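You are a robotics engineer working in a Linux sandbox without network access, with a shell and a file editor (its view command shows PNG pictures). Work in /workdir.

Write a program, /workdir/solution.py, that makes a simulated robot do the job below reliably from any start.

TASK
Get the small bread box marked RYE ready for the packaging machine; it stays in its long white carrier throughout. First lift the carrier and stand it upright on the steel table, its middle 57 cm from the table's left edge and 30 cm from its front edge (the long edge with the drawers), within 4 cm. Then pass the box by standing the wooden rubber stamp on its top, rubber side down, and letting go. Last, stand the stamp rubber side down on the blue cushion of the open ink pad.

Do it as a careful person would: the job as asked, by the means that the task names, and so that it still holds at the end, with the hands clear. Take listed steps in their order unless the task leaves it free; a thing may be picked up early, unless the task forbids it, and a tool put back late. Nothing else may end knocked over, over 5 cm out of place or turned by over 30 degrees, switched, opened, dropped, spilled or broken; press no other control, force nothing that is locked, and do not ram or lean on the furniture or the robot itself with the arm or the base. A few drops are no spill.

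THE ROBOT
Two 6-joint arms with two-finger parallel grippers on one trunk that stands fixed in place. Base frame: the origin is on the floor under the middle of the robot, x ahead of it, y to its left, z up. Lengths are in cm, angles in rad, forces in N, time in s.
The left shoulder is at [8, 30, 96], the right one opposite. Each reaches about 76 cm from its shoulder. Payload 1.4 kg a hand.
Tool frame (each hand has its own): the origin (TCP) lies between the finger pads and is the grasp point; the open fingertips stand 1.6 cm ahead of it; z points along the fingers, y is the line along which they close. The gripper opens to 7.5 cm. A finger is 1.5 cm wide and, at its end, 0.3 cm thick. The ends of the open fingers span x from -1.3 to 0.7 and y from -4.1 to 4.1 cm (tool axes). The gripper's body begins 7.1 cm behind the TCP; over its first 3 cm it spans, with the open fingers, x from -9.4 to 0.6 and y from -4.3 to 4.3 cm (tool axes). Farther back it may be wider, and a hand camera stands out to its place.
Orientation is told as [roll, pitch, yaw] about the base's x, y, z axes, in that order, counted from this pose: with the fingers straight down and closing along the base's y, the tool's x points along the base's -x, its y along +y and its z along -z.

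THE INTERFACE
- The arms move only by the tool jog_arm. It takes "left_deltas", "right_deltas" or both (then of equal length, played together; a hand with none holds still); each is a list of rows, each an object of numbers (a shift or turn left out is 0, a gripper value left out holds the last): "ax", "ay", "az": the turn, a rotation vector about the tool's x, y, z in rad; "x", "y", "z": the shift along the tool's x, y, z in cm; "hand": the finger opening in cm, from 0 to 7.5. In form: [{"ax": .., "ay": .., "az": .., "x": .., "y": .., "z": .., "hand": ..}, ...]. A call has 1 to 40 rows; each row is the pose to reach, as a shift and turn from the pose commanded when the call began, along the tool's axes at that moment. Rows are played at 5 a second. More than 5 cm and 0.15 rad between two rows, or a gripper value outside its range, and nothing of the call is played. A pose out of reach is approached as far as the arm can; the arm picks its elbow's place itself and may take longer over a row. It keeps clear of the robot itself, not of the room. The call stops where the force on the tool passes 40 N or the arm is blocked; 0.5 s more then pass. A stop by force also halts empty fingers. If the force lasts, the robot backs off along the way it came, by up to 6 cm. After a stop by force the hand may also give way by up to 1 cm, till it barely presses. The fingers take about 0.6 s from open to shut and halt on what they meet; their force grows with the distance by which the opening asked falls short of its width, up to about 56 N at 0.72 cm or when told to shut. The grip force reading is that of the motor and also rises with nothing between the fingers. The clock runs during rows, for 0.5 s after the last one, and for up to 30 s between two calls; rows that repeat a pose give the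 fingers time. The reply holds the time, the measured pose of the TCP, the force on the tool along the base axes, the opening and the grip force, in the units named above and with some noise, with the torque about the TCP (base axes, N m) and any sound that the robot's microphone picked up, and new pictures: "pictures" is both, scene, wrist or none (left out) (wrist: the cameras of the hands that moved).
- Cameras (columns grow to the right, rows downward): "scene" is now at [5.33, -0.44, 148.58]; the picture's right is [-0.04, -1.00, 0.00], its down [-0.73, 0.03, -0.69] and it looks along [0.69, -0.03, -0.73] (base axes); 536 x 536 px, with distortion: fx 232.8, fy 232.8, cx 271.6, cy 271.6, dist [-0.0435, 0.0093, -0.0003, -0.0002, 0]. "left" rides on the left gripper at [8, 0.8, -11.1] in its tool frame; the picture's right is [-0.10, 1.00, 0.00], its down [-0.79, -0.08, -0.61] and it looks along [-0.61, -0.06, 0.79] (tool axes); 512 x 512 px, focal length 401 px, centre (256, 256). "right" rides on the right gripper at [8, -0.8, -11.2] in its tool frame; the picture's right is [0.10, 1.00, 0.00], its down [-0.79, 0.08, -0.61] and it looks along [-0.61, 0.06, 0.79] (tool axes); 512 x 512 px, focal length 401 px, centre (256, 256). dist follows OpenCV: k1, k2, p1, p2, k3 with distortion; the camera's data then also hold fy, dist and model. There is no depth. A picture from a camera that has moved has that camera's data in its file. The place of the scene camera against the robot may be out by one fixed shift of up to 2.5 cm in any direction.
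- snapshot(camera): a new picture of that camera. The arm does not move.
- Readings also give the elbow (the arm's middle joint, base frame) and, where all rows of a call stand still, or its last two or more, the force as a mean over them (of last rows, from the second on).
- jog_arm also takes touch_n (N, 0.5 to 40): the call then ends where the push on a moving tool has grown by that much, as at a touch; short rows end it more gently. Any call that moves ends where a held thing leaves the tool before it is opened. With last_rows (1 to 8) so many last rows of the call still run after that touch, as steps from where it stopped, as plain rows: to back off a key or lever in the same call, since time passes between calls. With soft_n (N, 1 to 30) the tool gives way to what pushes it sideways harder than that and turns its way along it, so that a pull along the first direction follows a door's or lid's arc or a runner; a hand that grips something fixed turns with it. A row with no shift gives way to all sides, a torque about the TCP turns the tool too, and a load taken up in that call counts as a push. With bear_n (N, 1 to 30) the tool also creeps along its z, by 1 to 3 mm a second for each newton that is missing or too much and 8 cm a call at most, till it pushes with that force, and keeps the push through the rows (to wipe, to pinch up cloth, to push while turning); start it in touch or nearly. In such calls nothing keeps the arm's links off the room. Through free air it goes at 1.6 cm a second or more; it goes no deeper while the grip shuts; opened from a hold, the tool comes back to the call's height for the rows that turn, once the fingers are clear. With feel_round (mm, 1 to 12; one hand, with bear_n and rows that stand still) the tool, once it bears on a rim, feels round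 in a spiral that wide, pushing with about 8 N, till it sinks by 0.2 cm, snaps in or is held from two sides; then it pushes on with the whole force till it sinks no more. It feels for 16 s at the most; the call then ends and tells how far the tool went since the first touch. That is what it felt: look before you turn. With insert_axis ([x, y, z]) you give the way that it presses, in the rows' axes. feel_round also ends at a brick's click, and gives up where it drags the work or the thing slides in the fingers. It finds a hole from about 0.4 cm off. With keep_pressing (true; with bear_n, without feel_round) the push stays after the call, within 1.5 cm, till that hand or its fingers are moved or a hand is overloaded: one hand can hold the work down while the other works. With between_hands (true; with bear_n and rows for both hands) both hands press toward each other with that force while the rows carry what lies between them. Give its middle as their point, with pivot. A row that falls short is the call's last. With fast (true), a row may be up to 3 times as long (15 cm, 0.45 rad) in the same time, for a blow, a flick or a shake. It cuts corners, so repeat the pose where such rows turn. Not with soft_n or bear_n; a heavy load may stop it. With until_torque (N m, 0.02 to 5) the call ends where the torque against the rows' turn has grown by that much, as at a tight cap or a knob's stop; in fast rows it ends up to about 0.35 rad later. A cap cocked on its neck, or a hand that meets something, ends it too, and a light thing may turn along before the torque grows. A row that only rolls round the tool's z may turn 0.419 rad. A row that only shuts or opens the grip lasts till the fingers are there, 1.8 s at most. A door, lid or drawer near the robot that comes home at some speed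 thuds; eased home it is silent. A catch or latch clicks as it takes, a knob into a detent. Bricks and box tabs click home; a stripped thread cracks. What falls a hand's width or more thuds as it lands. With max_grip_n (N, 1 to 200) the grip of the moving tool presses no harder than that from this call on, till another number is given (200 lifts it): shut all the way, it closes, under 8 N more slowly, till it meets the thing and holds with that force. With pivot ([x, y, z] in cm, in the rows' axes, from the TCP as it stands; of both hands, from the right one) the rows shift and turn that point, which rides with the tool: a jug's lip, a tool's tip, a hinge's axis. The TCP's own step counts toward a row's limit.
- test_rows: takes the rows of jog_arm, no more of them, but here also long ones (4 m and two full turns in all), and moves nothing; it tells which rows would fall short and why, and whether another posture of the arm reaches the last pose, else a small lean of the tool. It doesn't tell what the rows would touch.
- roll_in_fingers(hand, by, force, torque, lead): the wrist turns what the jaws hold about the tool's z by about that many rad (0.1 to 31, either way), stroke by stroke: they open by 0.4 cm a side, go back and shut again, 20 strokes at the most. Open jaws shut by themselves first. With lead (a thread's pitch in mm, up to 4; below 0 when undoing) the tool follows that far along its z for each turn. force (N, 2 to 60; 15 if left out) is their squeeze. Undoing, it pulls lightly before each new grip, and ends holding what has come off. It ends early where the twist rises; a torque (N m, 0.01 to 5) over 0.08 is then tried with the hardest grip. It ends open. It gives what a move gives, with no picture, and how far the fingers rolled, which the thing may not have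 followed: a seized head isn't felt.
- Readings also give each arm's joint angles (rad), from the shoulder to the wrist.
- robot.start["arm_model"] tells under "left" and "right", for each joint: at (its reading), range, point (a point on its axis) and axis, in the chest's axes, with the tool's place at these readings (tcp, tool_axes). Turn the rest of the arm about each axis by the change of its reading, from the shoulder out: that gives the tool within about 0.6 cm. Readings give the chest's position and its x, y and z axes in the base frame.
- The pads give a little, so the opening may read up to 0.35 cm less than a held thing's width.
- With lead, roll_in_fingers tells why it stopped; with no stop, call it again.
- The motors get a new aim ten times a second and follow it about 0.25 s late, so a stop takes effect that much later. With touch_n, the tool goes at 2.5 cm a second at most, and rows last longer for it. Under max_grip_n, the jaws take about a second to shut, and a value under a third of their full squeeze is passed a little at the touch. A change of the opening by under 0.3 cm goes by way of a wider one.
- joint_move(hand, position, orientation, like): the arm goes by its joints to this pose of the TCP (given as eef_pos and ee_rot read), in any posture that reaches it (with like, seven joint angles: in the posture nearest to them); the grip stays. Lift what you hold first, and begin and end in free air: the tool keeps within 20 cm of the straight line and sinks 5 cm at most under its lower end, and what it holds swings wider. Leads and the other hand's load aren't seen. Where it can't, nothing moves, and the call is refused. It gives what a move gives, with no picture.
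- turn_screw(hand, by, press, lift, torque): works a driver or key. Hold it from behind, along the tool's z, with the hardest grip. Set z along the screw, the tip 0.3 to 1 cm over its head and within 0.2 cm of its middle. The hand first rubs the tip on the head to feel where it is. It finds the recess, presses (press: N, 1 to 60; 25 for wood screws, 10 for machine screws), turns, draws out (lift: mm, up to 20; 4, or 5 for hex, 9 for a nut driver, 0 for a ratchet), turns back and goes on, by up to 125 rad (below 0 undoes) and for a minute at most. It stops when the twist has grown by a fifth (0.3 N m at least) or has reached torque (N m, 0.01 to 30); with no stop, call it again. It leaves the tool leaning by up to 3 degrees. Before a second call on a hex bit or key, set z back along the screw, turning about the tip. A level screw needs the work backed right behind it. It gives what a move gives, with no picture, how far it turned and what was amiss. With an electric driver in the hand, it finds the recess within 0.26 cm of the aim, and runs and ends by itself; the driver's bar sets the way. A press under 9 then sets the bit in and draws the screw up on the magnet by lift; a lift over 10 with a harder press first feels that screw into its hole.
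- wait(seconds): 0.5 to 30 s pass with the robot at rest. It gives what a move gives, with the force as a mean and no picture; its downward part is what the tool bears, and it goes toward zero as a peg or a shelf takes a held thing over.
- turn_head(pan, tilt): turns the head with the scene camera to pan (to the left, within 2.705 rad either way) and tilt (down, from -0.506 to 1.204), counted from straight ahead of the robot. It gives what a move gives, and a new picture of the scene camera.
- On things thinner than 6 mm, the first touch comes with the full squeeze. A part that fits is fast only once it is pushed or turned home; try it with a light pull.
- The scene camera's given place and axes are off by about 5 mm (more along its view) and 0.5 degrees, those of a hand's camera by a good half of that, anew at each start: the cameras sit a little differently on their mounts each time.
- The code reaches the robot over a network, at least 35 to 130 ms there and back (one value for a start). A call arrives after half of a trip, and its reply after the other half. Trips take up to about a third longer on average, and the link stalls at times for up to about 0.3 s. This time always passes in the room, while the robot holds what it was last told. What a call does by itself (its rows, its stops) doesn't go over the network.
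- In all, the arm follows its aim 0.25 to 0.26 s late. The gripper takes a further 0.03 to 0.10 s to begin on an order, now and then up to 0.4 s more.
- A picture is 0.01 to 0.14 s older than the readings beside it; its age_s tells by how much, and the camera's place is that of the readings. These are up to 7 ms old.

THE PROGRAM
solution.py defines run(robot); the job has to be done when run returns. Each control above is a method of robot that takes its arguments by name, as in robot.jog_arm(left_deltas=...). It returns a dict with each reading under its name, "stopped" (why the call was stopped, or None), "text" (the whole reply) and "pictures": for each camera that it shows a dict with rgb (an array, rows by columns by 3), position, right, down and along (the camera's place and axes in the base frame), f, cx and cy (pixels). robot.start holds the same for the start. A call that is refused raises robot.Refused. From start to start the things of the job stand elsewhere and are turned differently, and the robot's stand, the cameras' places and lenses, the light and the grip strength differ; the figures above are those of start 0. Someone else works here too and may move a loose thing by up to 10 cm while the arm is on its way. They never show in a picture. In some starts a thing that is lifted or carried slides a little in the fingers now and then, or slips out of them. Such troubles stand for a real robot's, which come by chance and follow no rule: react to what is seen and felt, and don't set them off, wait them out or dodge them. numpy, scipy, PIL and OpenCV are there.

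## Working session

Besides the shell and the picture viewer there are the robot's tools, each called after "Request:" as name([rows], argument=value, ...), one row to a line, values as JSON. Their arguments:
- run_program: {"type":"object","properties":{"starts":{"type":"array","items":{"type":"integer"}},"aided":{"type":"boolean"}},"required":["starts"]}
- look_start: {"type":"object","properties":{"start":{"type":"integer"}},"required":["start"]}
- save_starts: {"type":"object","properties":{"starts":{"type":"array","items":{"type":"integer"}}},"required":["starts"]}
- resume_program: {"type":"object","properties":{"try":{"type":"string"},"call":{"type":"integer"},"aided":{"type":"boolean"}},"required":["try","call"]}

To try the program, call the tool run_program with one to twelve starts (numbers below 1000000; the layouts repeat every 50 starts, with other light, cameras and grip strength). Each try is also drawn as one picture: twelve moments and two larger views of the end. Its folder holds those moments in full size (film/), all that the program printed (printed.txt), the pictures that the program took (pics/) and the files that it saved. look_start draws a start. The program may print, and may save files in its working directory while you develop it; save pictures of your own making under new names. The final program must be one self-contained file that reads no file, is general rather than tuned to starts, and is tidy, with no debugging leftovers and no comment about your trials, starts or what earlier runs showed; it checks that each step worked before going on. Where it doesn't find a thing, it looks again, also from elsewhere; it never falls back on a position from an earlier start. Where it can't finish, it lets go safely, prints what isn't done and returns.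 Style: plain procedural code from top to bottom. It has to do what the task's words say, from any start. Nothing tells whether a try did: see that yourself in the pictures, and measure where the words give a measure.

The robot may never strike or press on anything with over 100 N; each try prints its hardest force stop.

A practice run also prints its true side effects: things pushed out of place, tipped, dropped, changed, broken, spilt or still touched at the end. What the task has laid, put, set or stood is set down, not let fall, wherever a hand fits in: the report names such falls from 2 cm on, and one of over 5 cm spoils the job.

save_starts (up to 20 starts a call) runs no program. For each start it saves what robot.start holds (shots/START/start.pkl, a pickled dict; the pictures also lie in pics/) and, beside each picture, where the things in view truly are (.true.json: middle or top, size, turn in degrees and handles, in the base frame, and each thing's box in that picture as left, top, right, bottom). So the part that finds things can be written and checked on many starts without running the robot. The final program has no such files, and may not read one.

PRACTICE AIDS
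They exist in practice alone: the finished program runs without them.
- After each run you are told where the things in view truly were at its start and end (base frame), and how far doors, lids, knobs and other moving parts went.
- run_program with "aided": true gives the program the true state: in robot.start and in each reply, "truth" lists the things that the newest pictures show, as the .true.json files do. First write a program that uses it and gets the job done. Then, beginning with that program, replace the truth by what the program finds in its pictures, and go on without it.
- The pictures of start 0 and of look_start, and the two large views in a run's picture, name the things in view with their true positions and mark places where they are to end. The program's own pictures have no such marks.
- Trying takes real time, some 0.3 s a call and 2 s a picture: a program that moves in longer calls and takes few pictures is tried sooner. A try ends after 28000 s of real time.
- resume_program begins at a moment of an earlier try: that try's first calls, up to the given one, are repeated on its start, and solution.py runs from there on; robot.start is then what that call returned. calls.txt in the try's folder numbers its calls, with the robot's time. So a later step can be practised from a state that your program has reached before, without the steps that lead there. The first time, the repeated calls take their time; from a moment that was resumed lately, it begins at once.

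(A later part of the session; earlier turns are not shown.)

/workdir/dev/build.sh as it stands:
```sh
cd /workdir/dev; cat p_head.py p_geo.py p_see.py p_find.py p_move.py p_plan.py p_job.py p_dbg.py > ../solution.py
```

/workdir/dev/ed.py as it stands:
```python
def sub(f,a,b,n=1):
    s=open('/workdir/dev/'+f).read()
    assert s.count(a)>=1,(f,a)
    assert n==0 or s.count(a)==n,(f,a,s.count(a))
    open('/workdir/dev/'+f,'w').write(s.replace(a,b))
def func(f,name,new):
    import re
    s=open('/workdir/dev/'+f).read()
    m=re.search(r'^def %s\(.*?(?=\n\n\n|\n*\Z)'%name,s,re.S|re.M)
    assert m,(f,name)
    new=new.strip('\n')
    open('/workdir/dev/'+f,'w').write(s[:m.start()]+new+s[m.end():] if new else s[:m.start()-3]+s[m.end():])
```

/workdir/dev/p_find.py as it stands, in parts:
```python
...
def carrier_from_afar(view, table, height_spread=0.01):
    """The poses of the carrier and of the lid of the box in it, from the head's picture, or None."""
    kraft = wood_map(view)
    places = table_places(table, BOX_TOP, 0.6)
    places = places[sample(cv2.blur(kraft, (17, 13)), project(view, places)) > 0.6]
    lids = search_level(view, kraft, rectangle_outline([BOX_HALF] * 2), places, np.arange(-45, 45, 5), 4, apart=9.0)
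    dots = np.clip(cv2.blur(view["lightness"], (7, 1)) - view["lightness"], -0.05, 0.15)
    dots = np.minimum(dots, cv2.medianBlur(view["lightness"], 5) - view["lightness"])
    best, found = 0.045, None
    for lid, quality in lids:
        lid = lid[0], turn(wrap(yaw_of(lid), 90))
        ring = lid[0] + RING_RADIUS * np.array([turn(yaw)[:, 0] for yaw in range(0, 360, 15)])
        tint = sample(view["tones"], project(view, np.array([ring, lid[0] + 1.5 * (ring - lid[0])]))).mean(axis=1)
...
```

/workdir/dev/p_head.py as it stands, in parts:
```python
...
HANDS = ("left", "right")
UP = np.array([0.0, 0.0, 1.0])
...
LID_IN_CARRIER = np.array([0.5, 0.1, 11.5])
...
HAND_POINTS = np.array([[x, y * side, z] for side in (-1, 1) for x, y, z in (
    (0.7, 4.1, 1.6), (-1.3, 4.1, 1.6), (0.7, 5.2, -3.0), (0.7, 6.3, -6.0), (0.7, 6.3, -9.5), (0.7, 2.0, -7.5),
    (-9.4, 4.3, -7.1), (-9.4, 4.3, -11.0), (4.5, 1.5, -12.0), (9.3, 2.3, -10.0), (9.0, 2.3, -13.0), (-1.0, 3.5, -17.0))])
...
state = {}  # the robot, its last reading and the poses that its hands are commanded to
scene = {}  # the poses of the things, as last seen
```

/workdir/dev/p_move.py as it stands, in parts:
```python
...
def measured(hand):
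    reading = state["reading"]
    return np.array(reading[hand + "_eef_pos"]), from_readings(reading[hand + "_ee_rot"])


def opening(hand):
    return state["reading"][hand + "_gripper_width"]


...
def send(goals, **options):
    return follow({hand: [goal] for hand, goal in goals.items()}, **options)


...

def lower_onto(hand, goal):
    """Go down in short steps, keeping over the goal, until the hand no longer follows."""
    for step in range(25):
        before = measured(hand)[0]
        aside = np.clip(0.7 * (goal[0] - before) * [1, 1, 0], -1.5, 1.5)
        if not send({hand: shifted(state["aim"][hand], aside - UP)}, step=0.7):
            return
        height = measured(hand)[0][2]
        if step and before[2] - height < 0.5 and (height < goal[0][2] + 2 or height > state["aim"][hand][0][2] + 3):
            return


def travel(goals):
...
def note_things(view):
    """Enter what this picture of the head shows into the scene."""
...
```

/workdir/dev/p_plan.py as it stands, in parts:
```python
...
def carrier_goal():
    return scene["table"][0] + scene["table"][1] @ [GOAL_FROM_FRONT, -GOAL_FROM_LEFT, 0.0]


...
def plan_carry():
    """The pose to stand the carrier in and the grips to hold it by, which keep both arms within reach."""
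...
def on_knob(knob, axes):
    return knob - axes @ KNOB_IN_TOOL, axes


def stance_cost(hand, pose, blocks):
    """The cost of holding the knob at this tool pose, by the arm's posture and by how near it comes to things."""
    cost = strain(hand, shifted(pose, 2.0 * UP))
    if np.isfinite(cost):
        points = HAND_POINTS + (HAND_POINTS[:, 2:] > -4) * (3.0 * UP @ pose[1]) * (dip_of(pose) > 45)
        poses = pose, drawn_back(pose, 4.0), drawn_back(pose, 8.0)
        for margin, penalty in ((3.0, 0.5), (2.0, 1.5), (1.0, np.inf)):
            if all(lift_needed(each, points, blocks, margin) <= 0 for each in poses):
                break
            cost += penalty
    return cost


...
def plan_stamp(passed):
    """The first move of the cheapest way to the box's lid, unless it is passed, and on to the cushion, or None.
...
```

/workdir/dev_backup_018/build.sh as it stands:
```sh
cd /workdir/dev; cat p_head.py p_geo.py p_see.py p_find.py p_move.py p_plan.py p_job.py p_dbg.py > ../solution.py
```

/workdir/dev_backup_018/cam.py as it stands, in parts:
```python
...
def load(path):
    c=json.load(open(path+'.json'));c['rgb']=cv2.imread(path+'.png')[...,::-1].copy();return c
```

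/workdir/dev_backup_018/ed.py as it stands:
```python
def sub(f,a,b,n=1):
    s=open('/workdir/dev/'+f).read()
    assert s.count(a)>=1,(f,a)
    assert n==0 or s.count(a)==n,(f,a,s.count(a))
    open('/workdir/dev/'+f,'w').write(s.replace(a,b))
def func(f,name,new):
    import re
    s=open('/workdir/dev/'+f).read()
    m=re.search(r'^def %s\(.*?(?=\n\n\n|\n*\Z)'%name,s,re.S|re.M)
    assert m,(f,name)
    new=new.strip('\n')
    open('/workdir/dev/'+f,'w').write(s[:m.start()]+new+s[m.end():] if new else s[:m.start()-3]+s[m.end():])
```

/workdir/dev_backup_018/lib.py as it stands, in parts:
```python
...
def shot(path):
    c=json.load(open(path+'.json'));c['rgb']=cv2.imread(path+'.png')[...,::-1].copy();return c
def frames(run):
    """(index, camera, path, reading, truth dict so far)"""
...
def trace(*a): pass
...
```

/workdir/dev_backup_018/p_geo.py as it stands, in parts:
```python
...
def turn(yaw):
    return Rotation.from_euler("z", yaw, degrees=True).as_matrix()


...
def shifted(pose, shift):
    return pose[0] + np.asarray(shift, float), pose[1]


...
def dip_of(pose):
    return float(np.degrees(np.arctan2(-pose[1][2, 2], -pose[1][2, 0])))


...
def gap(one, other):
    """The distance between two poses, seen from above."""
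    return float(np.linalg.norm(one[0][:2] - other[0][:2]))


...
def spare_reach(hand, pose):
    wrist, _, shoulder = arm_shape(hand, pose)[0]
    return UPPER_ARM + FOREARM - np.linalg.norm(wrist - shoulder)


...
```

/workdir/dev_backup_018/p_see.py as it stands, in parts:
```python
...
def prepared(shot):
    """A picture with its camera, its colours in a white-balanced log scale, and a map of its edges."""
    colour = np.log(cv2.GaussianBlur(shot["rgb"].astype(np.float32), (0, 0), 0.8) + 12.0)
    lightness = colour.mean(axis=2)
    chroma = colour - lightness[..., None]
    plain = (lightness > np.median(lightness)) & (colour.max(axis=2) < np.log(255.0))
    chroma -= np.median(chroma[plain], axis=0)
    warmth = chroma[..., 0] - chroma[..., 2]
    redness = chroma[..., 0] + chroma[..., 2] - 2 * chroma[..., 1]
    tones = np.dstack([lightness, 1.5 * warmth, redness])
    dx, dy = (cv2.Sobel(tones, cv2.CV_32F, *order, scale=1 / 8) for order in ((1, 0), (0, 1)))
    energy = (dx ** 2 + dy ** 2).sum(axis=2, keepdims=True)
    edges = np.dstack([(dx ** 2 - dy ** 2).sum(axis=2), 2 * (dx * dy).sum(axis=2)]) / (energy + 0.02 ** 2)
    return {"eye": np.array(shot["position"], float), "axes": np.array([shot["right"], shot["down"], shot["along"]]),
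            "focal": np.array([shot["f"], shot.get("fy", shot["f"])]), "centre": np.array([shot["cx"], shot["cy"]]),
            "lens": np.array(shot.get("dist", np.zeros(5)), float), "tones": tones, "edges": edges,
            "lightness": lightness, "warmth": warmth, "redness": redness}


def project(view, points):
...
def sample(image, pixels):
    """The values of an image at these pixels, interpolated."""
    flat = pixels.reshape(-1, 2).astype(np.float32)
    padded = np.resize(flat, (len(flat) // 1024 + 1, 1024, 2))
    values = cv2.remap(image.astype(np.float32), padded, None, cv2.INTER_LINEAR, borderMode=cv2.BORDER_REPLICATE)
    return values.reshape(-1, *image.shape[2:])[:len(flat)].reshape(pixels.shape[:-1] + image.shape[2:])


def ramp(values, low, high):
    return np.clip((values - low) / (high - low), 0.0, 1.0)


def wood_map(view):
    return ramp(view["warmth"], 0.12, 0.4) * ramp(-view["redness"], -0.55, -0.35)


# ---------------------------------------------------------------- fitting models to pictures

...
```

```bash
cd /workdir/dev; cat > e.py <<'E'
from ed import *
sub('p_see.py','''    plain = (lightness > np.median(lightness)) & (colour.max(axis=2) < np.log(255.0))
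''','''    glare = ramp(colour.max(axis=2), np.log(255.0), np.log(266.0))
    plain = (lightness > np.median(lightness)) & (glare == 0)
''')
sub('p_see.py','''"lightness": lightness, "warmth": warmth, "redness": redness}''','''"lightness": lightness, "warmth": warmth, "redness": redness, "glare": glare}''')
func('p_see.py','wood_map','''
def wood_map(view):
    """From 0 to 1: how much each pixel looks like wood or brown card, which glare makes paler."""
    return ramp(view["warmth"] * (1 + view["glare"]), 0.12, 0.4) * ramp(-view["redness"], -0.55, -0.35)
''')
E
python3 e.py; cat > t_syn.py <<'E'
"""head detectors on survey pictures under changed exposure"""
from lib import *
from multiprocessing import Pool
def alter(s,gain,cast,blur,noise,seed=0):
    im=s['rgb'].astype(np.float32)*gain*np.array([1+cast,1,1-cast])
    if blur: im=cv2.GaussianBlur(im,(0,0),blur)
    im+=np.random.default_rng(seed).normal(0,noise,im.shape)
    return dict(s,rgb=np.clip(im,0,255).astype(np.uint8))
MODES={'as':(1,0,0,0),'bright':(1.2,0.02,0,0),'dark':(0.7,-0.04,0.6,3)}
def one(a):
    d,mode=a
    L=pickle.load(open(d+'/log.pkl','rb'))
    F=[f for f in frames(d) if L[f[0]][0]=='turn_head'];out=[]
    scene.clear();state.update(head_shift=np.zeros(3),searched=[])
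    allT=F[-1][4]
    for n,f in enumerate(F[:2]):
        v=prepared(alter(shot(f[2]),*MODES[mode]));v['eye']-=state['head_shift'];seen=note_things(v);T=dict(allT,**f[4])
        if 'carrier' not in seen: out.append('%d:carrier'%n);continue
        off=seen['carrier'][0][:2]-T['walled loaf carrier']['centre'][:2]
        if np.linalg.norm(off)>3.5: out.append('%d:carrier off'%n)
        g=np.array(T['buffer tableT']['top'])+[-9,14,0]
        if np.linalg.norm(carrier_goal()[:2]-off-g[:2])>1.1: out.append('%d:goal %s'%(n,(carrier_goal()[:2]-off-g[:2]).round(1)))
        for name,key,k in(('cushion','ink padT','top'),('stamp','rubber stamp','centre')):
            if key in f[4] or name=='cushion':
                if name not in seen: out.append('%d:%s'%(n,name))
                elif key in T and np.linalg.norm(seen[name][0][:2]-off-T[key][k][:2])>2: out.append('%d:%s off'%(n,name))
        if 'small white bread box' in T:
            e=min([np.linalg.norm(b[0][:2]-off-T['small white bread box']['centre'][:2]) for b in seen['boxes']] or [99])
            if e>3: out.append('%d:white %.0f'%(n,e))
    return os.path.basename(d),mode,out
if __name__=='__main__':
    jobs=[(d,m) for m in sys.argv[1].split(',') for d in sys.argv[2:]]
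    with Pool(2) as p:
        for r in p.imap(one,jobs):
            if r[2]: print(*r,flush=True)
E
export OMP_NUM_THREADS=1; time python3 t_syn.py as,bright,dark ../runs/02[01]_*
```

```text
020_start57 as ['0:white 3']
021_start63 as ['0:white 3']
021_start69 as ['0:white 4', '1:white 3']
020_start53 bright ['0:white 4', '1:white 4']
020_start55 bright ['0:white 3']
021_start63 bright ['0:white 3']
021_start66 bright ['0:carrier', '1:carrier']
021_start69 bright ['0:white 4', '1:white 4']
020_start60 dark ['0:cushion off']
021_start63 dark ['0:white 3']
021_start66 dark ['0:carrier', '1:carrier']
021_start69 dark ['0:stamp off', '0:white 3', '1:white 3']
real	5m45.878s
user	10m54.362s
sys	0m23.830s
```

```bash
cd /workdir/dev; cat > e.py <<'E'
from ed import *
sub('p_find.py','places = places[sample(cv2.blur(kraft, (17, 13)), project(view, places)) > 0.6]','places = places[sample(cv2.blur(kraft, (17, 13)), project(view, places)) > 0.3]')
E
python3 e.py; export OMP_NUM_THREADS=1; time python3 t_syn.py as,bright,dark ../runs/021_start{66,70,73,69}; cat > t_car.py <<'E'
from lib import *
from multiprocessing import Pool
def one(d):
    p=d+'/pics/000_scene';t=json.load(open(p+'.true.json'));t=t if isinstance(t,list) else t['things']
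    T={x['name']+('T' if 'top' in x else ''):x for x in t}
    v=prepared(shot(p));tb=(np.array(T['buffer tableT']['top'])+[-39,71,0],np.eye(3));t0=time.time()
    c=carrier_from_afar(v,tb,2.0)
    if 'walled loaf carrier' not in T: return d,'no truth',0
    return d,(None if not c else round(float(np.linalg.norm(c[0][0][:2]-T['walled loaf carrier']['centre'][:2])),1)),time.time()-t0
if __name__=='__main__':
    with Pool(2) as p: R=p.map(one,sorted(glob.glob('../shots/*')))
    print([r[:2] for r in R if not isinstance(r[1],float) or r[1]>3.2],len(R),np.mean([r[2] for r in R]))
E
python3 t_car.py
```

```text
021_start69 as ['0:white 4', '1:white 3']
021_start66 bright ['0:carrier', '1:white 99']
021_start69 bright ['0:white 4', '1:white 4']
021_start66 dark ['0:white 77', '1:white 99']
021_start69 dark ['0:stamp off', '0:white 3', '1:white 3']
[] 90 1.1793226533465915
real	1m21.470s
user	2m28.332s
sys	0m5.786s
```

```bash
cd /workdir/dev; cat > t_plan.py <<'E'
from lib import *
from multiprocessing import Pool
RH=float(sys.argv[1])
def one(k):
    state.update(missed=[],searched=[],reads_high=dict.fromkeys(HANDS,RH))
    T={}
    for d in sorted(glob.glob('../runs/0[12]*_start*')):
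        if int(d.split('start')[1])%50==k and os.path.exists(d+'/log.pkl'):
            for x in pickle.load(open(d+'/log.pkl','rb'))[::-1]:
                T.update({t['name']+('T' if 'top' in t else ''):t for t in x[1].get('truth',[]) if t['name']!='rubber stamp' or x[1].get('clock',0)<60})
    if not all(n in T for n in ('ink padT','rubber stamp')): return '%d -'%k
    P=lambda n,z:(np.r_[(T[n].get('centre') or T[n]['top'])[:2],z],turn(T[n].get('yaw') or 0))
    scene.clear();scene.update(table=(np.array(T['buffer tableT']['top'])+[-39,71,0],np.eye(3)),carrier=P('walled loaf carrier',86),cushion=P('ink padT',87.4),stamp=P('rubber stamp',86),boxes=[P(n,86) for n in('small white bread box','bread block') if n in T])
    end,g=plan_carry();out='%2d %s|'%(k,carrier_goal()[:2])
    scene['carrier']=end;scene['lid']=(end[0]+LID_IN_CARRIER,end[1]);passed=False
    for n in range(6):
        p=plan_stamp(passed)
        if p is None: out+=' NONE';break
        sp=min(spare_reach(p[0],on_knob(f+UP*(8.3+RH),h)) for f,h in((scene["stamp"][0],p[3]),(p[2],p[4])))
        out+=' %s>%s d%d (%.1f)'%(p[0][0],p[1][:3],round(dip_of((0,p[3]))),sp)+('off%.1f'%gap((p[2],),scene['lid']) if p[1]=='lid' else '')
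        scene['stamp']=(p[2],p[4]@p[3].T@scene["stamp"][1]);passed|=p[1]=='lid'
        if p[1]=='cushion':break
    return out
if __name__=='__main__':
    with Pool(2) as p: print('\n'.join(p.map(one,list(map(int,sys.argv[2:])))))
E
export OMP_NUM_THREADS=1; python3 t_plan.py 0 0 1 2 3 6 13 14 16 17 18 19 26 27 29; grep -h "stamp plan" ../runs/021_start68/log.txt; grep -h "by hands" ../runs/02*/log.txt | awk '{print $7,$13}' | tr -d '>' | tr '\n' ';'
```

```text
 0 [ 71. -25.]| r>lid d30 (1.6)off1.4 r>tab d30 (1.6) l>cus d35 (6.9)
 1 [ 81. -15.]| r>lid d4 (0.7)off1.4 r>tab d4 (0.7) l>cus d30 (2.8)
 2 [ 71. -15.]| r>lid d22 (2.4)off1.4 r>tab d22 (2.5) l>cus d35 (9.8)
 3 [ 66. -10.]| r>lid d30 (2.6)off1.4 r>tab d30 (2.6) l>cus d35 (12.6)
 6 [66. -5.]| l>lid d18 (1.3)off1.4 l>cus d18 (1.3)
13 [ 71. -25.]| r>lid d22 (2.5)off0.0 r>cus d22 (2.5)
14 [ 71. -15.]| r>lid d22 (2.1)off1.4 r>tab d22 (2.4) l>cus d35 (6.0)
16 [ 71. -15.]| r>lid d22 (2.5)off1.4 r>cus d22 (2.4)
17 [ 71. -15.]| l>tab d35 (23.8) r>lid d22 (2.4)off1.4 r>tab d22 (2.5) l>cus d35 (7.2)
18 [ 71. -10.]| r>lid d18 (2.6)off1.4 r>tab d22 (1.4) l>cus d35 (8.8)
19 [ 76. -20.]| r>lid d18 (2.5)off2.7 r>cus d22 (1.1)
26 [ 71. -15.]| r>lid d22 (2.5)off1.4 r>tab d22 (2.4) l>cus d35 (5.3)
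27 [71. -5.]| l>tab d35 (14.0) r>lid d18 (1.3)off1.4 r>tab d18 (1.3) l>cus d35 (6.3)
29 [71. -5.]| r>lid d18 (1.3)off1.4 r>tab d18 (1.0) l>cus d35 (6.9)
>> stamp plan (right, lid, [70.21, -11.4, 97.5], 22, 30, 10, 17.05)
>> stamp plan (right, table, [52.96, 8.29, 86.0], 30, 20, 20, 9.27)
>> stamp plan (right, table, [46.93, 17.27, 86.0], 26, 20, 30, 10.88)
>> stamp plan (left, cushion, [62.86, 31.44, 87.4], 35, 10, -20, 3.98)
-15.6 -14.3;-16.0 -14.8;-16.4 -15.2;-15.3 -15.3;-10.0 -9.1;-10.1 -9.0;-10.6 -9.6;-5.2 -3.9;-15.8 -16.2;0.7 1.9;-17.0 -15.0;-4.9 -5.3;-4.8 -5.2;-5.2 -5.1;0.4 1.4;-10.0 -9.6;2.0 0.1;1.6 -0.1;-24.8 -25.0;-11.9 -11.4;-4.8 -4.1;-9.0 -8.3;-8.6 -7.9;-15.2 -13.6;-20.1 -19.7;-19.6 -19.2;-1.1 -0.8;-11.3 -10.1;-12.0 -10.7;-2.7 -1.4;-7.8 -6.7;-10.6 -9.5;-2.4 -0.9;
```

```bash
cd /workdir/dev; cat > e.py <<'E'
from ed import *
sub('p_plan.py','''    if np.isfinite(cost):
        points = HAND_POINTS''','''    if np.isfinite(cost):
        cost += 4.0 * np.exp(-spare_reach(hand, shifted(pose, (3.5 + max(state["reads_high"][hand], 0)) * UP)) / 1.2)
        points = HAND_POINTS''')
func('p_move.py','lower_onto','''
def lower_onto(hand, goal):
    """Go down in short steps, keeping over the goal, until the hand no longer follows or has lost its hold."""
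    for step in range(25):
        before = measured(hand)[0]
        aside = np.clip(0.7 * (goal[0] - before) * [1, 1, 0], -1.5, 1.5)
        send({hand: shifted(state["aim"][hand], aside - UP)}, step=0.7)
        height = measured(hand)[0][2]
        borne = before[2] - height < 0.5 and (height < goal[0][2] + 2 or height > state["aim"][hand][0][2] + 3)
        if opening(hand) < 1.0 or (step and borne):
            return
''')
E
python3 e.py; export OMP_NUM_THREADS=1; python3 t_plan.py 0 0 1 2 6 13 16 18 19 27 29;echo; python3 t_plan.py 2 1 2 6 18 19 27;  for d in ../runs/0{14,17,18,19,20,21}_*; do python3 - $d <<'E'
import sys,pickle,os
d=sys.argv[1];TR=pickle.load(open(d+'/trace.pkl','rb'));o=[];n=0
for i,nm,v in TR:
    if nm=='carry plan': n=0
    if nm=='carry':
        n+=1
        if v and max(v[1].values())>0.3 and (not o or o[-1][0]!=n-1 or max(v[1].values())>1.2): o.append((n,max(v[1],key=v[1].get)[0],round(float(max(v[1].values())),1)))
print(os.path.basename(d)[1:].replace('start',''),o if o else '',end='; ')
E
done
```

```text
 0 [ 71. -25.]| r>lid d26 (3.1)off1.4 r>tab d26 (3.1) l>cus d35 (6.8)
 1 [ 81. -15.]| r>lid d4 (1.8)off2.7 r>tab d4 (1.8) l>cus d26 (4.1)
 2 [ 71. -15.]| r>lid d18 (3.8)off1.4 r>tab d22 (2.5) l>cus d35 (9.8)
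 6 [66. -5.]| l>lid d14 (2.5)off1.4 r>tab d22 (3.5) l>cus d35 (9.7)
13 [ 71. -25.]| r>lid d22 (3.8)off1.4 r>cus d22 (3.4)
16 [ 71. -15.]| r>lid d18 (3.9)off1.4 r>cus d22 (2.4)
18 [ 71. -10.]| r>lid d18 (2.6)off1.4 r>tab d18 (2.7) l>cus d35 (8.8)
19 [ 76. -20.]| r>lid d18 (2.8)off2.7 r>tab d18 (2.8) l>cus d35 (9.7)
27 [71. -5.]| l>tab d35 (7.6) r>lid d14 (2.5)off1.4 r>tab d14 (2.5) l>cus d35 (6.5)
29 [71. -5.]| r>lid d14 (2.5)off1.4 r>tab d14 (2.2) l>cus d35 (6.9)

 1 [ 81. -15.]| r>lid d4 (1.1)off2.7 r>tab d4 (1.2) l>cus d26 (3.5)
 2 [ 71. -15.]| r>lid d18 (2.9)off1.4 r>tab d18 (3.0) l>cus d35 (9.0)
 6 [66. -5.]| l>lid d14 (3.2)off2.7 r>tab d22 (3.2) l>cus d35 (8.1)
18 [ 71. -10.]| r>lid d14 (3.1)off1.4 r>tab d14 (3.2) l>cus d35 (8.0)
19 [ 76. -20.]| r>lid d18 (1.9)off2.7 r>tab d14 (3.2) l>cus d35 (8.8)
27 [71. -5.]| l>tab d35 (6.9) r>lid d14 (1.7)off1.4 r>tab d14 (1.7) l>cus d35 (5.7)
14_1 ; 14_12 ; 14_16 ; 14_17 ; 14_18 ; 14_9 ; 17_18 ; 17_19 [(6, 'l', 0.6), (8, 'l', 1.1)]; 17_20 [(4, 'r', 0.4), (6, 'r', 0.4)]; 17_21 ; 17_22 ; 17_23 ; 17_24 ; 17_25 [(6, 'l', 0.6), (8, 'l', 0.6)]; 18_19 [(1, 'r', 3.6)]; 18_21 [(1, 'l', 2.8)]; 18_26 ; 18_27 ; 18_28 ; 18_29 ; 18_50 ; 18_51 [(1, 'r', 5.4)]; 19_101 ; 19_19 ; 19_51 [(1, 'r', 5.4)]; 19_69 ; 20_51 [(1, 'r', 5.4), (3, 'r', 5.4)]; 20_52 ; 20_53 [(4, 'r', 3.6), (2, 'l', 3.6)]; 20_54 ; 20_55 ; 20_56 ; 20_57 [(4, 'l', 0.5), (6, 'l', 0.5)]; 20_58 [(2, 'r', 3.6)]; 20_59 ; 20_60 ; 20_61 ; 20_62 [(2, 'l', 3.6)]; 21_63 ; 21_64 ; 21_65 ; 21_66 ; 21_67 [(2, 'r', 3.6), (2, 'r', 0.3), (4, 'r', 0.8), (6, 'r', 0.8)]; 21_68 ; 21_69 [(2, 'r', 3.6)]; 21_70 ; 21_71 [(5, 'l', 0.4)]; 21_72 [(4, 'r', 0.6), (5, 'l', 3.6)]; 21_73 ; 21_74 ; 
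```

```bash
cd /workdir/runs; diff 017_start19/solution.py 018_start19/solution.py | grep '^[<>]' | cut -c1-170 | head -70; grep -v snapshot 021_start71/log.txt | grep -B6 -A2 "left the tool" | cut -c1-130
```

```text
< DIPS, STEEP_DIPS, HEADINGS = (4, 9, 14, 18, 22, 26, 30, 35, 42), (50, 60, 72, 85, 92), np.arange(-70, 91, 10)
> DIPS, STEEP_DIPS, HEADINGS = (4, 9, 14, 18, 22, 26, 30, 35, 42), (50, 60, 72, 85, 92, 100), np.arange(-70, 91, 10)
<     if fits[0][1] < 0.7:
>     if fits[0][1] < 0.75:
<             fits.append(stamp_close(view, placed((ground, turn(yaw)), rest), 5.0))
>             pose, quality = stamp_close(view, placed((ground, turn(yaw)), rest), 5.0)
>             fits += [(pose, quality)] * (quality > 0.64)
<     """The likeliest poses of the stamp on the table, standing or lying, in the head's picture."""
>     """The likeliest places of the stamp in the head's picture, as standing poses: only a hand can tell if it lies."""
>         nearby, poses, merits = grid(places[seed], 0, (4.5, 0.45), (4.5, 0.45), (0, 1)), [], []
<             nearby = grid(places[seed], 0, (4.5, 0.45), (4.5, 0.45), (0, 1))
<             apart = (sample(wood, pixels - 1.5 * normals) - sample(wood, pixels + 2.5 * normals)).mean()
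<             fits.append((placed(pose, rest), quality * apart))
<     if DEBUG: print('   stamp', [(f[0][0].round().tolist(), round(float(f[1]), 2)) for f in fits])
>             poses.append(pose)
>             merits.append(quality * (sample(wood, pixels - 1.5 * normals) - sample(wood, pixels + 2.5 * normals)).mean())
>         fits.append((poses[0 if merits[0] > 0.7 * max(merits) else np.argmax(merits)], max(merits)))
>         if DEBUG: print('   stamp', fits[-1][0][0].round(), np.round(merits, 2))
<         allowed = min(max(gap(end, (carrier_goal(),)) + 0.8, 2.4) + 0.15 * attempt, 3.7)
>         allowed = min(3.1 + 0.15 * attempt, 3.7)
<     spots = [table[0] + table[1] @ [x, -y, 0.0] for x in (6.0, 12.0) for y in np.arange(20.0, 70.0, 9.0)]
>     spots = [table[0] + table[1] @ [x, -y, 0.0] for x in (6.0, 12.0) for y in np.arange(11.0, 85.0, 9.0)]
<             if askew == 0:
<                 put = on_knob(spot + KNOB_Z * UP, attitude(dip - tilt_of(stamp) + 9, outward))
>             for heading in range(-45, 46, 15) if askew == 0 and dip > 80 else ():
>                 put = on_knob(spot + KNOB_Z * UP, attitude(dip - tilt_of(stamp) + 7, heading))
<     places = [("here", stamp[0], 0.0)] + [("table", spot, 0.0) for spot in free_spots(blocks)]
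>     places = [("here", stamp[0], 0.0)]
>     places += [("table", spot, 1.0 * (relative(scene["table"], (spot, UP))[0][0] < 9)) for spot in free_spots(blocks)]
#22 l [44.5, 8.0, 100.3] dip 34 hd 2 q 1.90 Fz -7 w 0.78 t 34
#22 r [45.2, -29.0, 100.5] dip 30 hd -2 q 2.26 Fz -6 w 0.78 t 34
      = walled loaf carrier [46.1, -10.5, 96.6] y0.0 t1
>> carry ({left: 1.24, right: 1.56}, {left: 0.00, right: 0.00})
#25 l [50.8, 6.8, 104.6] dip 27 hd 1 q 1.72 Fz 1 w 0.00 t 36
#25 r [48.9, -29.3, 98.6] dip 34 hd -0 q 2.11 Fz -0 w 0.78 t 36
   TEXT stopped in row 5 (left hand): the held thing left the tool; the commanded pose is now the measured one
      = walled loaf carrier [49.4, -11.1, 94.0] y1.0 t4
#26 r [49.1, -29.2, 96.9] dip 33 hd -1 q 2.18 Fz 0 w 0.78 t 38
--
#96 r [66.0, -9.8, 103.8] dip 29 hd 20 q 0.94 Fz -5 w 7.51 t 158
>> stamp near (<65.7 -9.9 98.0 y77 t2>, 0.82)
#98 r [66.0, -9.8, 103.8] dip 29 hd 20 q 0.93 Fz -1 w 2.77 t 160
#99 r [66.0, -9.9, 106.6] dip 30 hd 20 q 0.74 Fz -3 w 0.00 t 162
      = rubber stamp [65.5, -10.1, 101.5] y-108.0 t3
#100 r [66.0, -9.9, 106.8] dip 29 hd 20 q 0.73 Fz 2 w 0.00 t 163
   TEXT stopped in row 2 (right hand): the held thing left the tool; the commanded pose is now the measured one
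      = rubber stamp [65.3, -10.0, 101.4] y-108.0 t0
#101 r [66.0, -9.9, 106.7] dip 30 hd 20 q 0.74 Fz -2 w 7.44 t 165
--
#116 r [66.6, -9.4, 103.9] dip 29 hd 10 q 0.82 Fz -0 w 2.74 t 216
      = rubber stamp [65.1, -9.8, 101.4] y-107.0 t0
#117 r [66.5, -9.4, 106.5] dip 30 hd 10 q 0.56 Fz -3 w 2.74 t 218
      = rubber stamp [65.1, -9.9, 104.0] y-107.0 t0
>> stamp held (<66.0 -9.4 100.7 y71 t1>, 0.83)
#119 r [59.6, -10.8, 107.2] dip 30 hd 10 q 1.23 Fz -1 w 0.00 t 226
   TEXT stopped in row 34 (right hand): the held thing left the tool; the commanded pose is now the measured one
      = rubber stamp [61.6, -10.9, 101.4] y-106.0 t0
#120 r [59.6, -10.9, 107.2] dip 30 hd 10 q 1.23 Fz -1 w 0.00 t 227
```

```bash
cd /workdir/dev; bash build.sh; wc -l p_*.py ../solution.py; cat p_head.py p_geo.py
```

```text
   138 p_aid.py
    49 p_dbg.py
   365 p_find.py
   131 p_geo.py
    59 p_head.py
   267 p_job.py
   224 p_move.py
   282 p_plan.py
   149 p_see.py
  1526 ../solution.py
  3190 total
"""Move the bread carrier to its place, pass the RYE box with the stamp, put the stamp on the ink pad.

Lengths are in cm. Headings, dips and yaws are in degrees. A pose is a pair (position, rotation matrix).
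The head camera finds things roughly; a hand's camera then measures them against that hand.
"""
import itertools

import cv2
import numpy as np
from scipy.optimize import least_squares
from scipy.spatial.transform import Rotation

STEPS = ("standing the carrier in its place", "passing the box", "standing the stamp on the ink pad")
HANDS = ("left", "right")
UP = np.array([0.0, 0.0, 1.0])

# The workplace
TABLE_Z = 86.0
GOAL_FROM_FRONT, GOAL_FROM_LEFT = 30.0, 57.0
BOX_TOP, BOX_HALF, RING_RADIUS = 11.5, 6.0, 3.1
CUSHION_TOP, CUSHION_HALF = 1.4, np.array([4.8, 2.9])
PAD_HALF = np.array([5.5, 10.8])  # with the open lid, on whichever side it lies

# The carrier in its own frame: origin on the table under its middle, x to its back, y to its left
END_WALL_Y = {"left": 19.0, "right": -18.65}
FRONT_WALL_BACK, FRONT_WALL_TOP, RIGHT_WALL_TOP = -5.9, 11.85, 13.8
CARRIER_HALF = np.array([7.3, 19.35])
BOLTS = np.array([[-6.7, y, z] for y in (18.06, 6.19, -5.93, -17.03) for z in (10.33, 5.46)])
LID_IN_CARRIER = np.array([0.5, 0.1, 11.5])
LOAD_PER_HAND, CARRY_HEIGHT = 5.6, 3.6

# The stamp in its own frame: origin in the middle of the rubber, x along the block
HANDLE = np.array([[1.6, 0.89], [3.64, 0.69], [5.37, 1.39], [5.98, 1.59], [6.9, 1.5], [7.34, 1.14], [7.8, 0.0]])
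BLOCK_HALF, RUBBER_HALF = np.array([3.1, 1.6]), np.array([2.9, 1.4])
RUBBER_TOP, BLOCK_TOP, KNOB_Z = 0.34, 1.6, 6.3
STANDING = np.zeros(3), np.eye(3)
ON_ITS_SIDE = np.array([-3.0, 0.0, 1.6]), np.array([[0.0, 0.0, 1.0], [1.0, 0.0, 0.0], [0.0, 1.0, 0.0]])
ON_ITS_END = np.array([-2.4, 0.0, 3.4]), Rotation.from_euler("y", 107, degrees=True).as_matrix()
RESTS = ((STANDING, 180), (ON_ITS_SIDE, 360), (ON_ITS_END, 360))

# The arms
SWIVEL = {"left": np.array([6.0, 30.0, 96.0]), "right": np.array([6.0, -30.0, 96.0])}
UPPER_ARM, FOREARM, WRIST_LINK = 26.4, 25.2, 7.4
WRIST_IN_TOOL = np.array([-4.4, 0.0, -16.6])
STIFFNESS = (1000.0, 8000.0, 8000.0)  # wrist, elbow, shoulder in N cm per rad
OPEN = 7.5
KNOB_IN_TOOL = np.array([-0.3, 0.0, -0.6])
HAND_POINTS = np.array([[x, y * side, z] for side in (-1, 1) for x, y, z in (
    (0.7, 4.1, 1.6), (-1.3, 4.1, 1.6), (0.7, 5.2, -3.0), (0.7, 6.3, -6.0), (0.7, 6.3, -9.5), (0.7, 2.0, -7.5),
    (-9.4, 4.3, -7.1), (-9.4, 4.3, -11.0), (4.5, 1.5, -12.0), (9.3, 2.3, -10.0), (9.0, 2.3, -13.0), (-1.0, 3.5, -17.0))])
DIPS, STEEP_DIPS, HEADINGS = (4, 9, 14, 18, 22, 26, 30, 35, 42), (50, 60, 72, 85, 92, 100), np.arange(-70, 91, 10)

# The cameras
GOOD_FIT, FAIR_FIT = 0.5, 0.33
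EDGE_GLARE = 0.4  # by how much the bright table seems to overlap the dark floor
HEAD_VIEWS = ((0.08, 0.87), (0.3, 0.95), (-0.15, 0.8), (0.1, 1.1))

state = {}  # the robot, its last reading and the poses that its hands are commanded to
scene = {}  # the poses of the things, as last seen


# ---------------------------------------------------------------- geometry

def turn(yaw):
    return Rotation.from_euler("z", yaw, degrees=True).as_matrix()


def spin(vector):
    return Rotation.from_rotvec(vector).as_matrix()


def from_readings(angles):
    return Rotation.from_euler("xyz", angles).as_matrix() @ np.diag([-1.0, 1.0, -1.0])


def attitude(dip, heading):
    """Jaws level, fingers pointing along the heading and dipping below the horizontal."""
    return from_readings(np.radians([0.0, dip - 90.0, heading]))


def bearing(vector):
    return float(np.degrees(np.arctan2(vector[1], vector[0])))


def yaw_of(pose):
    return bearing(pose[1][:, 0])


def wrap(angle, period=180.0):
    return (angle + period / 2) % period - period / 2


def unit(vector):
    return vector / np.linalg.norm(vector, axis=-1, keepdims=True)


def between(start, end, share):
    twist = Rotation.from_matrix(end[1] @ start[1].T).as_rotvec()
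    return start[0] + (end[0] - start[0]) * share, spin(twist * share) @ start[1]


def shifted(pose, shift):
    return pose[0] + np.asarray(shift, float), pose[1]


def heading_of(pose):
    return bearing(np.cross(pose[1][:, 1], UP))


def backed_off(pose, back, up):
    return shifted(pose, turn(heading_of(pose)) @ [-back, 0.0, up])


def dip_of(pose):
    return float(np.degrees(np.arctan2(-pose[1][2, 2], -pose[1][2, 0])))


def drawn_back(pose, distance):
    """A pose on the way to a grip, which a flat hand comes to from the front and a steep one from above."""
    rise = np.radians(np.interp(dip_of(pose), (42, 50), (19, 75)))
    return backed_off(pose, distance * np.cos(rise), distance * np.sin(rise))


def gap(one, other):
    """The distance between two poses, seen from above."""
    return float(np.linalg.norm(one[0][:2] - other[0][:2]))


def placed(frame, pose):
    return frame[0] + frame[1] @ pose[0], frame[1] @ pose[1]


def relative(frame, pose):
    return frame[1].T @ (pose[0] - frame[0]), frame[1].T @ pose[1]


def tilt_of(pose):
    return float(np.degrees(np.arccos(np.clip(pose[1][2, 2], -1, 1))))


def arm_shape(hand, pose):
    """Wrist, elbow and shoulder points for a tool pose, their common axis, and the wrist's bend and roll in rad."""
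    position, axes = pose
    hinge = position + axes @ WRIST_IN_TOOL
    outward = unit((hinge - SWIVEL[hand]) * [1, 1, 0])
    side = np.cross(UP, outward)
    link = unit(axes[:, 2] - side * (axes[:, 2] @ side))
    wrist, shoulder = hinge - WRIST_LINK * link, SWIVEL[hand] + 2.0 * outward
    span = np.linalg.norm(wrist - shoulder)
    rise = np.arccos(np.clip((UPPER_ARM ** 2 + span ** 2 - FOREARM ** 2) / (2 * UPPER_ARM * span), -1, 1))
    elbow = shoulder + UPPER_ARM * spin(-side * rise) @ unit(wrist - shoulder)
    forearm = unit(wrist - elbow)
    bend = np.arctan2(np.cross(forearm, link) @ side, forearm @ link) - 0.24
    return (wrist, elbow, shoulder), side, bend, np.arccos(np.clip(axes[:, 0] @ np.cross(side, link), -1, 1))


def spare_reach(hand, pose):
    wrist, _, shoulder = arm_shape(hand, pose)[0]
    return UPPER_ARM + FOREARM - np.linalg.norm(wrist - shoulder)


def in_reach(hand, pose, spare=0.15):
    """The pose, drawn toward the shoulder and pitched as far as the arm needs."""
    nearer = unit((SWIVEL[hand] - pose[0]) * [1, 1, 0])
    for _ in range(6):
        _, side, bend, _ = arm_shape(hand, pose)
        short, overbent = max(spare - spare_reach(hand, pose), 0.0), bend - np.clip(bend, -1.5, 1.5)
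        if short + abs(overbent) < 0.002:
            break
        pose = pose[0] + nearer * short, spin(-side * 0.7 * overbent) @ pose[1]
    return pose


def strain(hand, pose):
    """The cost of a posture: a stretched arm is weak and inexact."""
    _, side, bend, roll = arm_shape(hand, pose)
    spare = spare_reach(hand, pose)
    allowed = 0.1 < spare < 37.0 and abs(bend) < 1.48 and roll < 1.98 and abs(pose[1][:, 2] @ side) < 0.93
    return 3.0 * np.exp(-spare / 1.2) if allowed else np.inf


def against_sag(hand, pose, load):
    """The pose to command so that the soft joints give way to the wanted one under a load in N."""
    joints, side, _, _ = arm_shape(hand, pose)
    position, axes = pose
    for joint, stiffness in zip(joints, STIFFNESS):
        lever = np.cross(side, UP) @ (pose[0] - joint) + 2.0
        lift = spin(-side * load * lever / stiffness)
        position, axes = joint + lift @ (position - joint), lift @ axes
    return position, axes
```

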